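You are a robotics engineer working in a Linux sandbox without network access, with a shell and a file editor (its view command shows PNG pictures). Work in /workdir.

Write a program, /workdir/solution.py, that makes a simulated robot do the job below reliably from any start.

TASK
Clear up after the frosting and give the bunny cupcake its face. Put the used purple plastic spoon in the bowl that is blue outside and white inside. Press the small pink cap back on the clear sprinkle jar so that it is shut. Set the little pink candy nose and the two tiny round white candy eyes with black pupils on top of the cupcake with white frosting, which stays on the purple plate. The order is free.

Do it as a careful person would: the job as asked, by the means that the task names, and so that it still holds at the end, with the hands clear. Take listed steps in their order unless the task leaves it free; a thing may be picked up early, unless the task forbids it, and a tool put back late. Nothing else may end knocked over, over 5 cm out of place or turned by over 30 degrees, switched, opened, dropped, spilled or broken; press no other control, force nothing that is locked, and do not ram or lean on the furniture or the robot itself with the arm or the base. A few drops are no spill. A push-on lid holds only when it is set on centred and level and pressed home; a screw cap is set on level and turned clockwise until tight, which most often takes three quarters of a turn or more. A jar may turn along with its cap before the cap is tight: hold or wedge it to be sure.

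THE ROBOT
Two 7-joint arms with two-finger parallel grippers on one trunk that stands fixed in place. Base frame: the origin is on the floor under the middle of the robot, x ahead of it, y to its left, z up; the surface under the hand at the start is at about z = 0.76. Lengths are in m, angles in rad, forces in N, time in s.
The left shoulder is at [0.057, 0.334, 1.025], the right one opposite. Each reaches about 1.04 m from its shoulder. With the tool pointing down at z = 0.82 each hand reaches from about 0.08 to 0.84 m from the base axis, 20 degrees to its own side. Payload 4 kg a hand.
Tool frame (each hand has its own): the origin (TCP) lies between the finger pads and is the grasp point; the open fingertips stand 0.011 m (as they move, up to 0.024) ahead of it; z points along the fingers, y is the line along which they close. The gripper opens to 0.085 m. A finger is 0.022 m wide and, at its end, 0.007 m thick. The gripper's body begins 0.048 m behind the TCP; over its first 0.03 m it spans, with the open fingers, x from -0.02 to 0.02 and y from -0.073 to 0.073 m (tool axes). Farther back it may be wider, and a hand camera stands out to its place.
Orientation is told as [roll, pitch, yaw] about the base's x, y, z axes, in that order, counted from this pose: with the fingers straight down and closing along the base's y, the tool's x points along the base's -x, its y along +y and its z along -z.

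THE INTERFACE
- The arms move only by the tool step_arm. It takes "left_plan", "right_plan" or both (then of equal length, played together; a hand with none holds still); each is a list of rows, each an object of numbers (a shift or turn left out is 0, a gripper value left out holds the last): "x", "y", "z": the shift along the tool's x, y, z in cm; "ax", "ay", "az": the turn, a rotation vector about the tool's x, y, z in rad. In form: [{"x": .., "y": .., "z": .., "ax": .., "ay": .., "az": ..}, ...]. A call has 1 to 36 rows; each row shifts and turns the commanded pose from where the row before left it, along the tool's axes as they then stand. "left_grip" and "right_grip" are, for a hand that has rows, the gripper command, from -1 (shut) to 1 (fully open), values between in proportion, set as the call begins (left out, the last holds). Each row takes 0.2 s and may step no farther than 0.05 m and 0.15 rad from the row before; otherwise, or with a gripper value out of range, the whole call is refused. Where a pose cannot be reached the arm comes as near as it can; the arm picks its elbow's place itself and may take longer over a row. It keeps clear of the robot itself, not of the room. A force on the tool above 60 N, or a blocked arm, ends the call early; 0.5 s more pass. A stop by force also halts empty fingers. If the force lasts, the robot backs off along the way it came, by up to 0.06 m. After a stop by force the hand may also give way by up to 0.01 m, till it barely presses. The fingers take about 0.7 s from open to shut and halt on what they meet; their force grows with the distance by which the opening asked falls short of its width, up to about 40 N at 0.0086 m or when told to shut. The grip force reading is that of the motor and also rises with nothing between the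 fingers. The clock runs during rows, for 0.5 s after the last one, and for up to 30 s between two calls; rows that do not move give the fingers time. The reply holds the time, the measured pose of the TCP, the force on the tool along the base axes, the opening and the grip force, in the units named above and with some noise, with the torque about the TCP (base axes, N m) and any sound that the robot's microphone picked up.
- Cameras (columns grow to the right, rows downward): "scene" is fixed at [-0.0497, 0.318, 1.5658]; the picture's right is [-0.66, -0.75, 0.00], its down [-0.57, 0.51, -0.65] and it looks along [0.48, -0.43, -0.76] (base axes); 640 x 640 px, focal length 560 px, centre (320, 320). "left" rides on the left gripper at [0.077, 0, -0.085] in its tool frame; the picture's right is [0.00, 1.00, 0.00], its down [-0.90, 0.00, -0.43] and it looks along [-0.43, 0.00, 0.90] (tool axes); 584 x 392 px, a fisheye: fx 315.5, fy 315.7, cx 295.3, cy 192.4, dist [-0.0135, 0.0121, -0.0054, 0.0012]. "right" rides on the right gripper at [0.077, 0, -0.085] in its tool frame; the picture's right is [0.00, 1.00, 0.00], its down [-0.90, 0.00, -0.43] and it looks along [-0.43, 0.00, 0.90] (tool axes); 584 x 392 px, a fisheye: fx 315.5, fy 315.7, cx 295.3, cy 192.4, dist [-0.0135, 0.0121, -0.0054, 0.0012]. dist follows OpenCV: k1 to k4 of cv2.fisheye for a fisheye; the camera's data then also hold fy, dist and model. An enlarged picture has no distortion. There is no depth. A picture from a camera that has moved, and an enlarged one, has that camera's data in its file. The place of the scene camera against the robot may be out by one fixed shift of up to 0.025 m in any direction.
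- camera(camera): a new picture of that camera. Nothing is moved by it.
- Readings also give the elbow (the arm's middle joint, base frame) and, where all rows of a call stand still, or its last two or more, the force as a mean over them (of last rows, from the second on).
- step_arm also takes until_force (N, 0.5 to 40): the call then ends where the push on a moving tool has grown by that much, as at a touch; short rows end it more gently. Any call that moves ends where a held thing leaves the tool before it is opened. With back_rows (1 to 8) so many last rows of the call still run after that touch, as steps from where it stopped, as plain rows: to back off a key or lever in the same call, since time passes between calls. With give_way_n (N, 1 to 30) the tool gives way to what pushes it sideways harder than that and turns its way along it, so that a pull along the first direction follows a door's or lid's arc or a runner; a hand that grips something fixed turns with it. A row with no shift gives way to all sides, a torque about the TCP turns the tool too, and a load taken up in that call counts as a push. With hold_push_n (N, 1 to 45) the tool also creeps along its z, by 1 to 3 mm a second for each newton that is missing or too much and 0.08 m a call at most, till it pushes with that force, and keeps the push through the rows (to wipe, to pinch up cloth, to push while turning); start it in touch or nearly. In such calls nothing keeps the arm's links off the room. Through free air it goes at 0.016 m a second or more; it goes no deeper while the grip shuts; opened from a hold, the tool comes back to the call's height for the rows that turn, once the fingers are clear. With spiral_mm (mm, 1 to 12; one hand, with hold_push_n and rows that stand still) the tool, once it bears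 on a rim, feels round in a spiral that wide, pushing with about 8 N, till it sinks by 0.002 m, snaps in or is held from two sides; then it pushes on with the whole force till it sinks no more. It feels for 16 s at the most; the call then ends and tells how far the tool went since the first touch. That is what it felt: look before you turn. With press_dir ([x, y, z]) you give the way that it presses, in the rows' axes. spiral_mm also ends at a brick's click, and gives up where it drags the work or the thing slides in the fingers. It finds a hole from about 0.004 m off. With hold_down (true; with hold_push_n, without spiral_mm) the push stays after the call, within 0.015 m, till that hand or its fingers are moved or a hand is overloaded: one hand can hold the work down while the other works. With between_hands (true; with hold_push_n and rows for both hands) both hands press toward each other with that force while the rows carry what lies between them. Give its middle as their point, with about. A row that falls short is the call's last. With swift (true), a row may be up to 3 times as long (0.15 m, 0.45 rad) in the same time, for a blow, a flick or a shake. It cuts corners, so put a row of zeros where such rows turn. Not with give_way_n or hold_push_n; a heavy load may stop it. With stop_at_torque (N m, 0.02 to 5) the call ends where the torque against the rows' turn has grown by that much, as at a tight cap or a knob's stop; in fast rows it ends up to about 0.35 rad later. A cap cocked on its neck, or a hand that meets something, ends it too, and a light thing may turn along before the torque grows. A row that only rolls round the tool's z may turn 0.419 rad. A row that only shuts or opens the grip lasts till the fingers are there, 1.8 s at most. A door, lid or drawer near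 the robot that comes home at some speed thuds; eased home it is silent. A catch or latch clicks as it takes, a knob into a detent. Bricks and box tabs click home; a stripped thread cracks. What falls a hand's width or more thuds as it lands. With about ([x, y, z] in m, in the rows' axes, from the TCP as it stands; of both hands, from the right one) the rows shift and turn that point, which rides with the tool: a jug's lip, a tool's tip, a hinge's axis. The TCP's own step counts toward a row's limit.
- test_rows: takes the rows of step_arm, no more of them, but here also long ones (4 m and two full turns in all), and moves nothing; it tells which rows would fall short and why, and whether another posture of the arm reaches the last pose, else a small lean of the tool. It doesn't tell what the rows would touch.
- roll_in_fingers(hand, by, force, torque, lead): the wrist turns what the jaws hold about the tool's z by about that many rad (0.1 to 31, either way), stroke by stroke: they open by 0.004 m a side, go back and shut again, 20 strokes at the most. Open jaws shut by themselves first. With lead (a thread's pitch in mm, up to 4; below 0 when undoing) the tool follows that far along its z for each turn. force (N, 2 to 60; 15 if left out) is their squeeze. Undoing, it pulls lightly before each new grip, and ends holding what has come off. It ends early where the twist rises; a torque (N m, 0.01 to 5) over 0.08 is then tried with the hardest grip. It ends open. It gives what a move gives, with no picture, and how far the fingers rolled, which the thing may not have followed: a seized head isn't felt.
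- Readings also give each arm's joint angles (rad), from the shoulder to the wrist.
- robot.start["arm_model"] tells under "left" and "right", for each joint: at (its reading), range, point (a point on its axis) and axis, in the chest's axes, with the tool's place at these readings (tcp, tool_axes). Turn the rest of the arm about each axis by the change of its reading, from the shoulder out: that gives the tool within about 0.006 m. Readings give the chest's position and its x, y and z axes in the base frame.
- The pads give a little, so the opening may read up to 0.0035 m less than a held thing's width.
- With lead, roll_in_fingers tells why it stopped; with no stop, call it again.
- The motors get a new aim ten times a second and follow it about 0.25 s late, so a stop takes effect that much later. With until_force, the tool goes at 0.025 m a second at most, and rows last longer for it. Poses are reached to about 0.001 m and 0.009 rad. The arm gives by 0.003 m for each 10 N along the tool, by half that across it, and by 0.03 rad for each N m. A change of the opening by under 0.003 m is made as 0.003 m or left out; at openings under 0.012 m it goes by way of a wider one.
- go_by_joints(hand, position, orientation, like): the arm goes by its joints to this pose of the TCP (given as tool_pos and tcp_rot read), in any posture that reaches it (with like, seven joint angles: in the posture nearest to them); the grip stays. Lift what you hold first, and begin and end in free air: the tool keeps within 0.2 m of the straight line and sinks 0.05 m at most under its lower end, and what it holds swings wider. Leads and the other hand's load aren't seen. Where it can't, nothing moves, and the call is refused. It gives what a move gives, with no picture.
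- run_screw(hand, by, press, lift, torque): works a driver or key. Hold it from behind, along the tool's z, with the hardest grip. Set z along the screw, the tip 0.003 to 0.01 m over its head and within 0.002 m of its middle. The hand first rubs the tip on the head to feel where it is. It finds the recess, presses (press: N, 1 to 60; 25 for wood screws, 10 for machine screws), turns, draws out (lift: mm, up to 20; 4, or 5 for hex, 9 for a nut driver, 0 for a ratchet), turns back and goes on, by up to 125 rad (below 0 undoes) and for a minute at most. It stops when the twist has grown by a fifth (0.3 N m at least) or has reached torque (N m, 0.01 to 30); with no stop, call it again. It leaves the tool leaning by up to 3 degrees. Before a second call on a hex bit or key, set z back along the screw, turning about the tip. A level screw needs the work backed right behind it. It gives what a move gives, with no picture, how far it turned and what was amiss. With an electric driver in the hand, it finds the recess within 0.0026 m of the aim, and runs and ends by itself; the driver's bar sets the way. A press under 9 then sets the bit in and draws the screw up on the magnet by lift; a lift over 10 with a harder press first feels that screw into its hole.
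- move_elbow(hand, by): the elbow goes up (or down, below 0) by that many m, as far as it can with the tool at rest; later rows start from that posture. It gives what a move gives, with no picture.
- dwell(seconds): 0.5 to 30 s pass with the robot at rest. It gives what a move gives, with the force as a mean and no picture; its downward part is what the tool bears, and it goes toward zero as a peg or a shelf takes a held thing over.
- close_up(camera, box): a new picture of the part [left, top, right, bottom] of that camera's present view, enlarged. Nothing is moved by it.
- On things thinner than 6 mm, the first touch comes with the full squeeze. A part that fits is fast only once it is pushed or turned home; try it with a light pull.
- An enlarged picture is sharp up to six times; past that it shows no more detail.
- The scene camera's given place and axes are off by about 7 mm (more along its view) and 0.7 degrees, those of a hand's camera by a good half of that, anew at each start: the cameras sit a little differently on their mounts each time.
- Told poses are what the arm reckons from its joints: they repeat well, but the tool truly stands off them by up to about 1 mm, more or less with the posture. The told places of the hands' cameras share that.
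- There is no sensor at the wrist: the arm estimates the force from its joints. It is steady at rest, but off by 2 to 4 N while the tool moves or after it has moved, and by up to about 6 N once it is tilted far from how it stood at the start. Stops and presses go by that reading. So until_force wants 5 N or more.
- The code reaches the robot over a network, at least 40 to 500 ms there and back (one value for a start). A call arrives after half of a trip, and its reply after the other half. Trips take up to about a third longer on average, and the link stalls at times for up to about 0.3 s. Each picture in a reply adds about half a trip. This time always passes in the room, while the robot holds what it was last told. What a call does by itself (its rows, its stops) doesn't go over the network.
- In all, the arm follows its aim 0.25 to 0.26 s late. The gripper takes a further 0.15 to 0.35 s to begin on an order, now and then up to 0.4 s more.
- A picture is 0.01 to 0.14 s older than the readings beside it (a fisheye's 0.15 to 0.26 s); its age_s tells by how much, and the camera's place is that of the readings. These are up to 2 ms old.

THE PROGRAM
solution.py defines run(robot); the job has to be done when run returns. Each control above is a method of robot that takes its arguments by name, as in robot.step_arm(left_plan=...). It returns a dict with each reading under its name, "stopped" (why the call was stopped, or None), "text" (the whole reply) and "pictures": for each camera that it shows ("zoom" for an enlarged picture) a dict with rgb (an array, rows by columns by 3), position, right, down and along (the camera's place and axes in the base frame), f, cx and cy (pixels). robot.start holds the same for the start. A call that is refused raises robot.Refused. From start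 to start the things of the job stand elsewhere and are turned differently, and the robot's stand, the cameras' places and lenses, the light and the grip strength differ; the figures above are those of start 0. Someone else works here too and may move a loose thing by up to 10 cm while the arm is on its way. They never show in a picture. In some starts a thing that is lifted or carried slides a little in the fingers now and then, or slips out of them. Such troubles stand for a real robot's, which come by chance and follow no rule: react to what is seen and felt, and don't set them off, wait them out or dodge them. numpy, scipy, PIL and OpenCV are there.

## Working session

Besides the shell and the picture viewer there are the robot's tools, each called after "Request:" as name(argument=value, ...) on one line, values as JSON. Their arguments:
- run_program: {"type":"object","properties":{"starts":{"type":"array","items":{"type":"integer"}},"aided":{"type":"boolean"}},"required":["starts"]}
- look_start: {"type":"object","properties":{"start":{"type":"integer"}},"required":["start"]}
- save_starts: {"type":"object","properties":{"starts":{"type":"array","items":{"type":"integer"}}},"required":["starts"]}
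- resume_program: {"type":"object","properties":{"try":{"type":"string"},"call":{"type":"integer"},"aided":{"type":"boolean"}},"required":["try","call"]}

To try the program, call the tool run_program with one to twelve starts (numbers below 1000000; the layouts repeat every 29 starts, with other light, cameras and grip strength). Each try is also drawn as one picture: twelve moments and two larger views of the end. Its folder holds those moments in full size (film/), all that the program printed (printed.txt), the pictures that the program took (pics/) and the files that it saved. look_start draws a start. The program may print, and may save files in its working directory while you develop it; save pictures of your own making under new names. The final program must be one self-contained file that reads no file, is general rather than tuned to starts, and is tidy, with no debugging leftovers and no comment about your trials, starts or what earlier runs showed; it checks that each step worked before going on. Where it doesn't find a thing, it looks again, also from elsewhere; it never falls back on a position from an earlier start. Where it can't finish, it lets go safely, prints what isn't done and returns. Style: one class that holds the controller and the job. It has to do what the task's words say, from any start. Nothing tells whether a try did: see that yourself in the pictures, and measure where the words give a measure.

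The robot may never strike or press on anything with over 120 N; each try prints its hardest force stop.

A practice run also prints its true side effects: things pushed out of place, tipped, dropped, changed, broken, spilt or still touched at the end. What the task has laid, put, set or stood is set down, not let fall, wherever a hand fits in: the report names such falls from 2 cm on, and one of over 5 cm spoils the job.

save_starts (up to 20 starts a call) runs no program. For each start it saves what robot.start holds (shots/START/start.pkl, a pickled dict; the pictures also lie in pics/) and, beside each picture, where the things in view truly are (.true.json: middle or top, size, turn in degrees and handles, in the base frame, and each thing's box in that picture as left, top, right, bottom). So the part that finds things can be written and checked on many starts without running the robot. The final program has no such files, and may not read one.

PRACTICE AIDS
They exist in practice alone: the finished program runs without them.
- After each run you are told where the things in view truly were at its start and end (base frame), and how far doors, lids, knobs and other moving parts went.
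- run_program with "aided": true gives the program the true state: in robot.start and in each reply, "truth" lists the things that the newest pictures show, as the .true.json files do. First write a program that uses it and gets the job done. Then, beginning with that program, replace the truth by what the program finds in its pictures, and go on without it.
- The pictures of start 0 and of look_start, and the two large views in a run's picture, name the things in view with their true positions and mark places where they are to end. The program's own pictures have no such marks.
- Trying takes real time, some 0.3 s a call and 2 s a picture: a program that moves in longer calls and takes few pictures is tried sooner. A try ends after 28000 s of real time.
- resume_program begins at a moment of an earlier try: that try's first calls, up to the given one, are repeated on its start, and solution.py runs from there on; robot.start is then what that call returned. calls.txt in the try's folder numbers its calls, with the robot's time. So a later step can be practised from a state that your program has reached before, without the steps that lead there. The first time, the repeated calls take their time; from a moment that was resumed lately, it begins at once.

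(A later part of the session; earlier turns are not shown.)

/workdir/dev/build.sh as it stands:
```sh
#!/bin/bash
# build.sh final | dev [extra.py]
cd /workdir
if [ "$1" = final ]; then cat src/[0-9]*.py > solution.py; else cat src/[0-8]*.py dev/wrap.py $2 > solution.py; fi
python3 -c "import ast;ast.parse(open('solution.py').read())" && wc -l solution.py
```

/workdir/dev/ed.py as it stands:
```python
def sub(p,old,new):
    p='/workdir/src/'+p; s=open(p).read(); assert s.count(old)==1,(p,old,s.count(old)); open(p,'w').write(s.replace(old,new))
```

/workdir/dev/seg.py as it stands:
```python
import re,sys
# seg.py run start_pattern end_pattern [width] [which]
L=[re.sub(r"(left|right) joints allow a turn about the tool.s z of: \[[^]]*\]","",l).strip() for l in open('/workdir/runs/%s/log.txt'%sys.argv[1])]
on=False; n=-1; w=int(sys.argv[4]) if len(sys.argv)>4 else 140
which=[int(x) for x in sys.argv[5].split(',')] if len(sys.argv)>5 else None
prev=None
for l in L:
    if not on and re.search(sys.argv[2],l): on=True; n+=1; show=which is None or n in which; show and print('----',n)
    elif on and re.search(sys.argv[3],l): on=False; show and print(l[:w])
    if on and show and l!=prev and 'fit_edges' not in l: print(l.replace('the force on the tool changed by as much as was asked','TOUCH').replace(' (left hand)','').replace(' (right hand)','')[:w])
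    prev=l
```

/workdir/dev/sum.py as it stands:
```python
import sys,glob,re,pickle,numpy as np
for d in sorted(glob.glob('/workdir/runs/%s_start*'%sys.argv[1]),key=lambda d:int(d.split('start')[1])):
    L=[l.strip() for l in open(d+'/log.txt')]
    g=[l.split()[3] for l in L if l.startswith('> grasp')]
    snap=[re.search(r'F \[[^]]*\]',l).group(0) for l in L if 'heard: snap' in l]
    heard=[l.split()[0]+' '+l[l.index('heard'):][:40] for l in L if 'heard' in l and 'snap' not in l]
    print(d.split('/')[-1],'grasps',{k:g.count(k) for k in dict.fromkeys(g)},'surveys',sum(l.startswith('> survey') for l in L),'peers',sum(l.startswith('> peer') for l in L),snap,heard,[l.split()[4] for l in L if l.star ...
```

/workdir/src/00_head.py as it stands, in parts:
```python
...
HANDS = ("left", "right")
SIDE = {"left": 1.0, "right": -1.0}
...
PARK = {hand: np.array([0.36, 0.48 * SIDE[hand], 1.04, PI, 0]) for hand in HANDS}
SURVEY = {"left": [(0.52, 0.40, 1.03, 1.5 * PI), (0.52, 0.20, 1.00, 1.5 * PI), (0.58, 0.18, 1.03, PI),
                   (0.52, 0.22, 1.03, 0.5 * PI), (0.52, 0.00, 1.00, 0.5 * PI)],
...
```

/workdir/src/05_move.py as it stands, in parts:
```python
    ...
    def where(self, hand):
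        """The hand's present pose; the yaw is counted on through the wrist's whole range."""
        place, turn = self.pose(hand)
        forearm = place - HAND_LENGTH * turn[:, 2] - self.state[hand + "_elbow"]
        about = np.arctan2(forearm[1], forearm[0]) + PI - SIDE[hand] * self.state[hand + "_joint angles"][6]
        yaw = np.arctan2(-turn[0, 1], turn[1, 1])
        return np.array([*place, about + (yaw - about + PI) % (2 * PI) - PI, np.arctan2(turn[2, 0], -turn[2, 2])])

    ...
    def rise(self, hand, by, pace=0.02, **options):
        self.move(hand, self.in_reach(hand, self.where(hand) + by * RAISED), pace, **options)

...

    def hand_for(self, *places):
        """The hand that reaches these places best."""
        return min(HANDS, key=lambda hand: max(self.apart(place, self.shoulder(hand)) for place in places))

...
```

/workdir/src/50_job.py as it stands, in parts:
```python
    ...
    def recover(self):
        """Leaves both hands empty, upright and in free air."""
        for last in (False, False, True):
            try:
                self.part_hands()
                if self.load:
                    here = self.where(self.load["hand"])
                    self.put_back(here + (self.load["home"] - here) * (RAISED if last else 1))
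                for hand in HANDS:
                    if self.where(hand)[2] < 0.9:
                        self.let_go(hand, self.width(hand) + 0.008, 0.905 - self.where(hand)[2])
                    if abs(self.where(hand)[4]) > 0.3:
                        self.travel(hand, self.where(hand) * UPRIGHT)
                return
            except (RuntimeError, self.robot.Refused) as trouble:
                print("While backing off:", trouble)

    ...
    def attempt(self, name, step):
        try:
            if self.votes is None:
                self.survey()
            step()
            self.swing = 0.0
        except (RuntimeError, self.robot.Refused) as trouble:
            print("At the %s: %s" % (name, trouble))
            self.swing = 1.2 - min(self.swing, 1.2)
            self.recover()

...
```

```bash
cd /workdir/dev; python3 - <<'EOF'
from ed import sub
sub('00_head.py','''SURVEY = {''','''POSTURE = [0.0, 0.2, -0.5, 1.4, 0.1, 1.55, 2.6]  # joint angles from which an arm reaches all over the table
SURVEY = {''')
sub('05_move.py','''    def hand_for(self, *places):''','''    def unfold(self, hand):
        """Changes the arm's posture if its shoulder or wrist is turned over, or a joint is near its end."""
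        angles = np.array(self.state[hand + "_joint angles"])
        if angles[[1, 5]].min() < 0 or np.abs(angles[[0, 2, 4]]).max() > 2.4:
            self.rise(hand, max(1.08 - self.where(hand)[2], 0), pace=0.04)
            self.state = self.robot.go_by_joints(hand=hand, position=[0.42, 0.24 * SIDE[hand], 1.12],
                                                 orientation=[0, 0, 0], like=POSTURE)

    def hand_for(self, *places):''')
sub('50_job.py','''        try:
            if self.votes is None:''','''        try:
            for hand in HANDS:
                self.unfold(hand)
            if self.votes is None:''')
EOF
./build.sh dev; python3 seg.py 027_start18 '> set_cap' '> add_candy' 130 | grep -v fit_edges | head -60
```

```text
1337 solution.py
---- 0
> set_cap left
< best_pose [0.6487 0.1148 0.9018 1.5956 0.0020] cpu0.1
#40 l t85.3 n26 [0.6485 0.1156 0.9058] F [-0.4, -2.9, -0.9] w 0.0528 g17.5
#41 l t86.8 n4 [0.6492 0.1147 0.9017] F [0.4, -2.9, -0.5] w 0.0528 g17.9
#42 VIEW 19
< measure_jar [0.6471 0.1150 0.8640] ERR[jar] mm [-0.9  1. ] z 0.812 tilt 0 cpu0.1
> check_load
< measure_cap [0.6480 0.1154 0.8859] ERR[cap] mm [-1.   2.4] z 0.887 tilt 0 cpu0.1
> hook_cap left 1.5956 0.0020
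#43 l t90.0 n6 [0.6478 0.1235 0.8940] F [-1.0, -2.8, -1.4] w 0.0525 g20.9
#44 l t92.3 n8 [0.6484 0.1234 0.8871] F [-0.8, -3.2, -0.6] w 0.0525 g19.9
#45 l t94.3 n6 [0.6481 0.1194 0.8870] F [-0.1, -2.3, -0.8] w 0.0525 g20.3
#46 l t97.5 n24 [0.6486 0.1100 0.8840] F [-1.0, -0.4, 0.5] w 0.0525 g20.2 stopped in row 12: TOUCH; the commanded pose now l
#47 l t98.9 n3 [0.6481 0.1101 0.8925] F [-0.4, -1.2, -2.1] w 0.0525 g20.0
#48 l t100.9 n6 [0.6483 0.1141 0.9013] F [-0.1, -1.5, -1.5] w 0.0525 g20.0
#49 VIEW 20
< measure_jar [0.6442 0.1060 0.8640] ERR[jar] mm [-0.8  1. ] z 0.812 tilt 0 cpu0.1
> check_load
< measure_cap [0.6472 0.1146 0.8855] ERR[cap] mm [-0.8  1.6] z 0.886 tilt 2 cpu0.1
> hook_cap left 1.8556 0.0020
#50 l t104.1 n8 [0.6423 0.1155 0.8931] F [0.4, -3.7, 0.0] w 0.0525 g20.2
#51 l t105.7 n4 [0.6433 0.1149 0.8933] F [0.0, -3.3, 0.2] w 0.0525 g20.3
#52 l t108.1 n8 [0.6431 0.1146 0.8873] F [0.4, -4.2, -0.2] w 0.0525 g20.0
#53 l t110.2 n6 [0.6437 0.1101 0.8865] F [-0.3, -2.8, 1.3] w 0.0525 g20.2
#54 l t114.8 n23 [0.6464 0.1019 0.8771] F [-0.2, -2.9, 0.6] w 0.0519 g19.9 stopped in row 20: TOUCH; the commanded pose now l
> lose
> let_go left 0.0680 0.0270
#55 l t116.6 n4 [0.6464 0.1017 0.8772] F [0.0, -3.3, -0.5] w 0.0684 g0.1
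#56 l t118.5 n6 [0.6456 0.1017 0.9040] F [-0.7, -2.8, 0.2] w 0.0684 g0.0
> press_cap left 0.0000
#57 VIEW 21
< measure_jar [0.6456 0.1007 0.8640] ERR[jar] mm [-0.4  0.7] z 0.812 tilt 0 cpu0.1
#58 l t121.2 n4 [0.6464 0.1014 0.9020] F [-0.6, -3.7, 0.5] w 0.0197 g0.2
#59 l t125.3 n24 [0.6469 0.1010 0.8919] F [0.2, -2.9, 1.5] w 0.0197 g0.0 stopped in row 17: TOUCH; the commanded pose now l
#60 l t126.9 n4 [0.6470 0.1009 0.8918] F [-0.6, -2.6, 4.8] w 0.0197 g0.0
#61 l t128.4 n4 [0.6471 0.1009 0.8917] F [-1.4, -2.1, 8.7] w 0.0197 g0.1
#62 l t130.0 n4 [0.6470 0.1010 0.8915] F [-1.2, -2.5, 12.4] w 0.0197 g0.8
#63 l t131.6 n4 [0.6472 0.1009 0.8912] F [-2.4, -2.0, 16.4] w 0.0200 g1.1
#64 l t133.2 n4 [0.6464 0.1014 0.8900] F [-1.9, -2.4, 19.2] w 0.0200 g1.3 heard: snap
#65 l t135.3 n7 [0.6459 0.1023 0.9065] F [-0.5, -1.5, -0.5] w 0.0261 g0.0
> add_candy nose
```

Request:
run_program(starts=[11,14], aided=true)

```text
start 11: the program ran to its end; ended at 303 s after 152 calls; force stops 0; side effects: none; picture: runs/028_start11/film.png
truly, at the start (base frame, m): plastic spoon middle [0.475, -0.588, 0.766], turned -163.0 degrees; cereal bowl middle [0.515, -0.329, 0.794], turned 90.0 degrees; sprinkle jar middle [0.544, 0.045, 0.812], turned -154.0 degrees; candy nose middle [0.63, -0.128, 0.762], turned 135.0 degrees; frosted cupcake middle [0.352, -0.16, 0.789]; candy eye middle [0.673, -0.011, 0.762], turned 47.0 degrees; candy eye middle [0.538, -0.128, 0.762], turned 83.0 degrees; sugar bunny ear middle [0.392, -0.218, 0.765], turned 114.0 degrees; sugar bunny ear middle [0.404, -0.191, 0.765], turned 98.0 degrees; liquorice whisker middle [0.328, -0.222, 0.764], turned 150.0 degrees; plastic plate middle [0.35, -0.179, 0.77], turned 93.0 degrees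; liquorice whisker middle [0.316, -0.197, 0.764], turned 120.0 degrees; liquorice whisker middle [0.296, -0.173, 0.764], turned 90.0 degrees; turntable platter middle [0.665, -0.53, 0.823], turned to 0.0 degrees (shut 0.0, open 360.0); plastic plate middle [0.695, -0.319, 0.77], turned 86.0 degrees; sugar bunny ear middle [0.698, -0.357, 0.765], turned -100.0 degrees
truly, at the end (base frame, m): plastic spoon middle [0.541, -0.321, 0.808], turned -162.0 degrees; cereal bowl middle [0.515, -0.329, 0.794], turned 90.0 degrees; sprinkle jar middle [0.544, 0.042, 0.812], turned -153.0 degrees; candy nose middle [0.374, -0.16, 0.811], turned 136.0 degrees; frosted cupcake middle [0.352, -0.16, 0.789]; candy eye middle [0.359, -0.145, 0.812], turned -19.0 degrees; candy eye middle [0.357, -0.177, 0.813], turned 124.0 degrees; plain cupcake in a blue case middle [0.39, 0.555, 0.801]; golden syrup bottle flip lid middle [0.62, 0.4, 0.931], turned to -0.0 degrees (shut 0.0, open 150.0); cooling rack middle [0.5, 0.59, 0.769], turned -180.0 degrees; plastic spoon middle [0.41, 0.296, 0.766], turned -174.0 degrees; golden syrup bottle middle [0.62, 0.4, 0.843], turned 110.0 degrees; plain cupcake in a yellow case middle [0.609, 0.551, 0.802]; turntable platter middle [0.665, -0.53, 0.823], turned to 0.0 degrees (shut 0.0, open 360.0); liquorice whisker middle [0.328, -0.222, 0.764], turned 150.0 degrees; sugar bunny ear middle [0.392, -0.218, 0.765], turned 114.0 degrees
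truly, parts that move: turntable platter turns from 0 (shut) to 360 (open) degrees: 0 at the start, 0 to 0 on the way, 0 at the end; golden syrup bottle flip lid turns from 0 (shut) to 150 (open) degrees: -0 at the start, -0 to -0 on the way, -0 at the end

start 14: the program ran to its end; ended at 324 s after 164 calls; force stops 0; side effects: none; picture: runs/028_start14/film.png
truly, at the start (base frame, m): plastic spoon middle [0.42, -0.361, 0.766], turned 66.0 degrees; cereal bowl middle [0.478, -0.146, 0.794], turned -3.0 degrees; sprinkle jar middle [0.511, 0.387, 0.812], turned 15.0 degrees; candy nose middle [0.493, 0.025, 0.762], turned 166.0 degrees; frosted cupcake middle [0.352, 0.065, 0.789]; golden syrup bottle flip lid middle [0.62, 0.5, 0.931], turned to -0.0 degrees (shut 0.0, open 150.0); jar cap middle [0.43, 0.24, 0.765], turned 90.0 degrees; golden syrup bottle middle [0.62, 0.5, 0.843], turned 110.0 degrees; sugar bunny ear middle [0.392, 0.007, 0.765], turned 114.0 degrees; liquorice whisker middle [0.328, 0.003, 0.764], turned 150.0 degrees; sugar bunny ear middle [0.404, 0.034, 0.765], turned 98.0 degrees; plastic plate middle [0.35, 0.046, 0.77], turned 93.0 degrees; liquorice whisker middle [0.316, 0.028, 0.764], turned 120.0 degrees; plastic spoon middle [0.41, 0.521, 0.766], turned -174.0 degrees; liquorice whisker middle [0.295, 0.052, 0.764], turned 90.0 degrees; ramekin middle [0.725, 0.445, 0.783], turned 90.0 degrees
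truly, at the end (base frame, m): plastic spoon middle [0.489, -0.172, 0.806], turned 113.0 degrees; cereal bowl middle [0.478, -0.146, 0.794], turned -3.0 degrees; sprinkle jar middle [0.511, 0.387, 0.812], turned 16.0 degrees; candy nose middle [0.374, 0.066, 0.811], turned 169.0 degrees; frosted cupcake middle [0.352, 0.065, 0.789]; candy eye middle [0.359, 0.049, 0.813], turned -82.0 degrees; candy eye middle [0.357, 0.082, 0.812], turned 21.0 degrees; jar cap middle [0.511, 0.387, 0.861], turned 112.0 degrees; plastic spoon middle [0.41, 0.521, 0.766], turned -174.0 degrees; golden syrup bottle flip lid middle [0.62, 0.5, 0.931], turned to -0.0 degrees (shut 0.0, open 150.0); plain cupcake in a blue case middle [0.389, 0.655, 0.801]; golden syrup bottle middle [0.62, 0.5, 0.843], turned 110.0 degrees; cooling rack middle [0.5, 0.69, 0.769], turned -180.0 degrees; plain cupcake in a pink case middle [0.499, 0.73, 0.801]; turntable platter middle [0.665, -0.43, 0.823], turned to 0.0 degrees (shut 0.0, open 360.0); plain cupcake in a yellow case middle [0.609, 0.651, 0.802]
truly, parts that move: golden syrup bottle flip lid turns from 0 (shut) to 150 (open) degrees: -0 at the start, -0 to -0 on the way, -0 at the end; turntable platter turns from 0 (shut) to 360 (open) degrees: 0 at the start, 0 to 0 on the way, 0 at the end
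```

View /workdir/runs/028_start11/film.png

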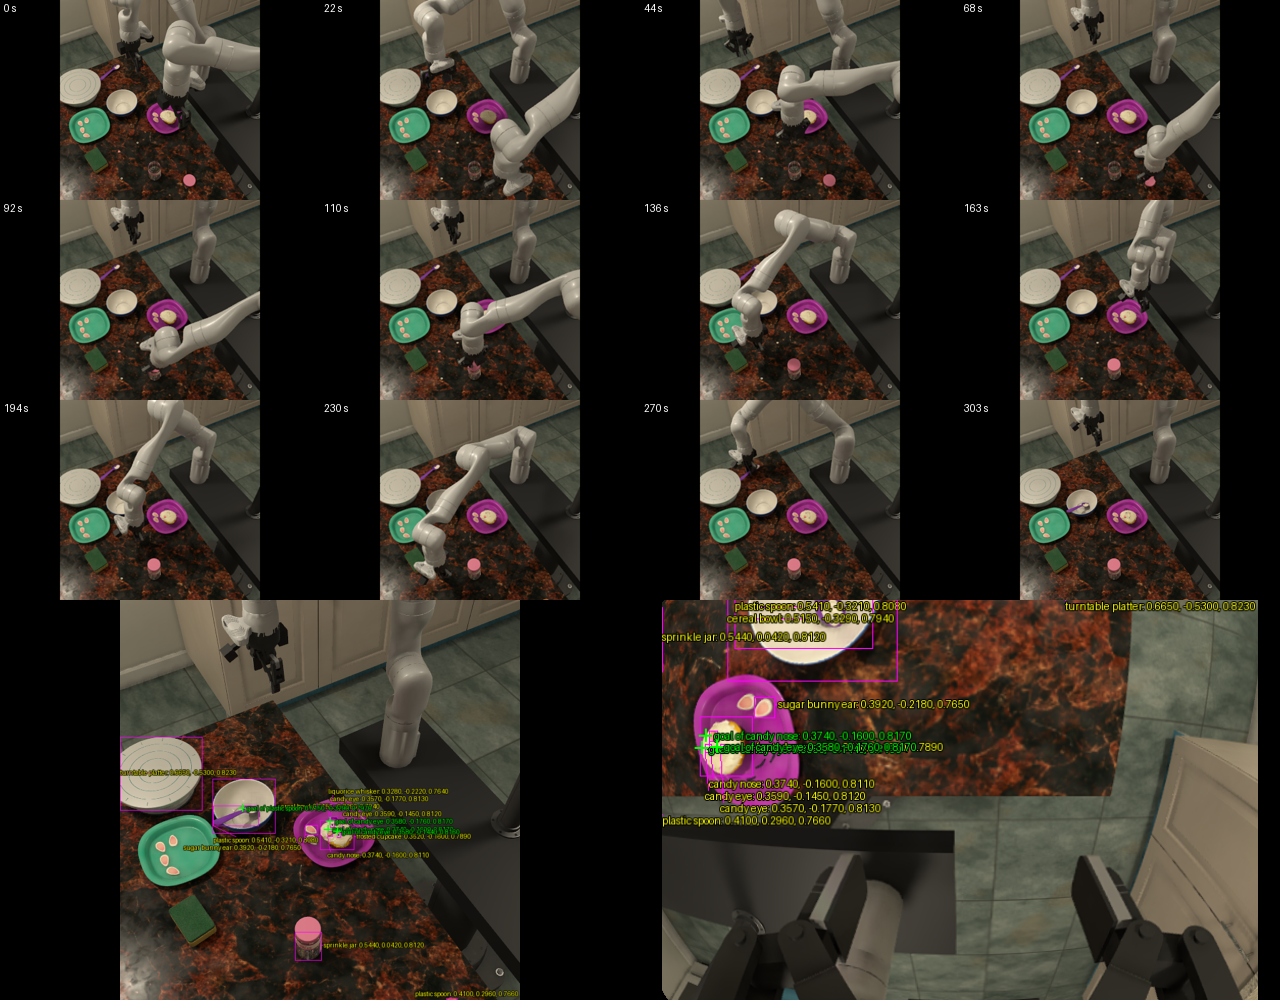

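```bash
cd /workdir/dev; head -4 ../runs/028_start11/log.txt | cut -c1-220; head -4 ../runs/028_start14/log.txt | cut -c1-220; ls ../runs/028_start11/film; python3 sum.py 028; python3 seg.py 027_start12 '> find eye' '> recover' 150 0 | head -30;  python3 seg.py 027_start15 '> pick left nose' '> pick left nose' 150 | grep -v candies | head -70
```

```text
#1 r t1.4 n4 [0.4364 -0.3237 1.0801] F [-1.0, 0.3, -1.5] w 0.0852 g0.1
#2 r t8.2 n0 [0.4203 -0.2401 1.1196] F [0.1, -0.9, 0.3] w 0.0852 g0.1
> survey
  #3 l t9.2 n2 [0.4584 0.0318 1.1488] F [-1.0, 0.4, 2.1] w 0.0852 g0.1
#1 l t1.4 n4 [0.4514 0.3021 1.0954] F [0.1, 0.1, 0.1] w 0.0852 g0.0
#2 l t8.4 n0 [0.4204 0.2398 1.1201] F [2.2, 2.8, 1.3] w 0.0852 g0.1
> survey
  #3 l t9.5 n2 [0.4202 0.2396 1.1203] F [2.1, 2.5, 1.2] w 0.0852 g0.1
00_0s.png
01_22s.png
02_44s.png
03_68s.png
04_92s.png
05_110s.png
06_136s.png
07_163s.png
08_194s.png
09_230s.png
10_270s.png
11_303s.png
028_start11 grasps {'cap': 1, 'nose': 1, 'eye': 3, 'spoon': 1} surveys 1 peers 12 ['F [-4.6, 2.0, 21.8]'] [] []
028_start14 grasps {'cap': 1, 'nose': 1, 'eye': 4, 'spoon': 1} surveys 1 peers 12 ['F [-2.0, 1.4, 15.3]'] [] []
---- 0
> find eye
> peer left eye [0.4836 0.0319 0.7620] 0.0000
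#81 r t187.3 n22 [0.3582 -0.4798 1.0406] F [0.2, 0.4, 0.4] w 0.0853 g0.1
#82 l t192.9 n23 [0.4437 0.0320 0.9198] F [1.4, -2.0, -2.2] w 0.0204 g0.1
#83 VIEW 29
> measure left eye [0.4836 0.0319 0.7620]
#84 VIEW 30
< candies ([0.4837 0.0313 0.7620]) ERR[eye] mm [0.7 0.3] z 0.762 tilt 0 cpu0.0
< measure [0.4837 0.0313 0.7620] ERR[eye] mm [0.7 0.3] z 0.762 tilt 0 cpu0.2
> pick left eye [0.4837 0.0313 0.7620]
< best_pose [0.4837 0.0321 0.7842 3.1253 0.0000] cpu0.2
#85 l t197.4 n9 [0.4838 0.0319 0.8171] F [1.7, -0.1, -3.3] w 0.0177 g0.2
> measure left eye [0.4837 0.0313 0.7620]
#86 VIEW 31
< candies () cpu0.0
< measure None  cpu0.2
!! RuntimeError the eye has been moved
> recover
---- 0
> pick left nose [0.7023 0.0741 0.7625]
< best_pose [0.7025 0.0747 0.7842 2.7624 0.0000] cpu0.3
#74 l t143.0 n9 [0.7027 0.0747 0.8170] F [0.3, 0.5, 2.0] w 0.0204 g0.0
> measure left nose [0.7023 0.0741 0.7625]
#75 VIEW 26
< measure [0.7023 0.0737 0.7625] ERR[nose] mm [-0.7 -0.3] z 0.762 tilt 0 cpu0.2
> grasp left nose [0.7025 0.0743 0.7842 2.7624 0.0000] 0.0060
#76 l t144.9 n5 [0.7029 0.0749 0.7957] F [-0.4, 1.4, 3.0] w 0.0204 g0.1
#77 l t146.2 n4 [0.7023 0.0736 0.7912] F [-0.6, 0.1, 1.4] w 0.0204 g0.1
#78 l t149.1 n20 [0.7024 0.0740 0.7839] F [-0.4, 0.2, 2.2] w 0.0204 g0.0 stopped in row 12: TOUCH; the commanded pose now l
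#79 l t151.1 n4 [0.7025 0.0740 0.7841] F [-0.5, 0.1, 1.3] w 0.0112 g25.0
#80 l t153.6 n10 [0.7023 0.0732 0.8160] F [-0.7, 0.4, 0.7] w 0.0112 g24.8
> check_load
> bring_over left cupcake 0.0180
< best_pose [0.3751 -0.1033 0.8366 2.7642 0.0000] cpu0.1
#81 l t155.5 n24 [0.6249 0.0327 0.8157] F [0.4, 0.2, 2.1] w 0.0056 g0.0 stopped in row 6: the held thing left the tool; the commanded pose is now the 
> lose
!! RuntimeError stopped in row 6: the held thing left the tool; the commanded pose is now the measured one
> recover
> let_go left 0.0136 0.0893
#82 l t157.3 n4 [0.6249 0.0330 0.8154] F [-0.2, 0.0, 2.2] w 0.0136 g0.1
#83 l t160.2 n12 [0.6247 0.0331 0.9050] F [0.3, 1.0, 1.0] w 0.0136 g0.1
> add_candy nose
> read_face right
> find cupcake right
> peer right cupcake [0.3539 -0.1035 0.8020] 1.2000
#84 l t166.1 n26 [0.3592 0.4790 1.0402] F [-0.3, 0.6, 1.8] w 0.0136 g0.0
#85 r t170.8 n20 [0.3371 -0.1459 0.8698] F [-0.6, -0.7, 0.6] w 0.0852 g0.1
#86 VIEW 27
> measure right cupcake [0.3539 -0.1035 0.8020]
< measure [0.3543 -0.1030 0.8020] ERR[cupcake] mm [ 2.3 -0. ] z 0.789 tilt None cpu0.0
#87 VIEW 28
< read_face None {'nose': 0, 'eye': 0} cpu0.7
> find nose
> peer left nose [0.6248 0.0325 0.7941] 1.2000
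#88 r t176.1 n20 [0.3608 -0.4798 1.0390] F [0.0, 1.1, -0.7] w 0.0852 g0.0
#89 l t181.9 n24 [0.6109 0.0701 0.9195] F [-0.5, 0.0, 1.2] w 0.0196 g0.1
#90 VIEW 29
> measure left nose [0.6248 0.0325 0.7941]
#91 VIEW 30
< measure None  cpu0.2
> peer left nose [0.6400 0.0737 0.7630] 1.2000
#92 l t186.2 n16 [0.6005 0.0738 0.9195] F [0.2, 1.2, 1.1] w 0.0196 g0.1
#93 VIEW 31
> measure left nose [0.6400 0.0737 0.7630]
#94 VIEW 32
< measure [0.6395 0.0726 0.7625] ERR[nose] mm [-0.5 -0.4] z 0.763 tilt 180 cpu0.2
> pick left nose [0.6395 0.0726 0.7625]
```

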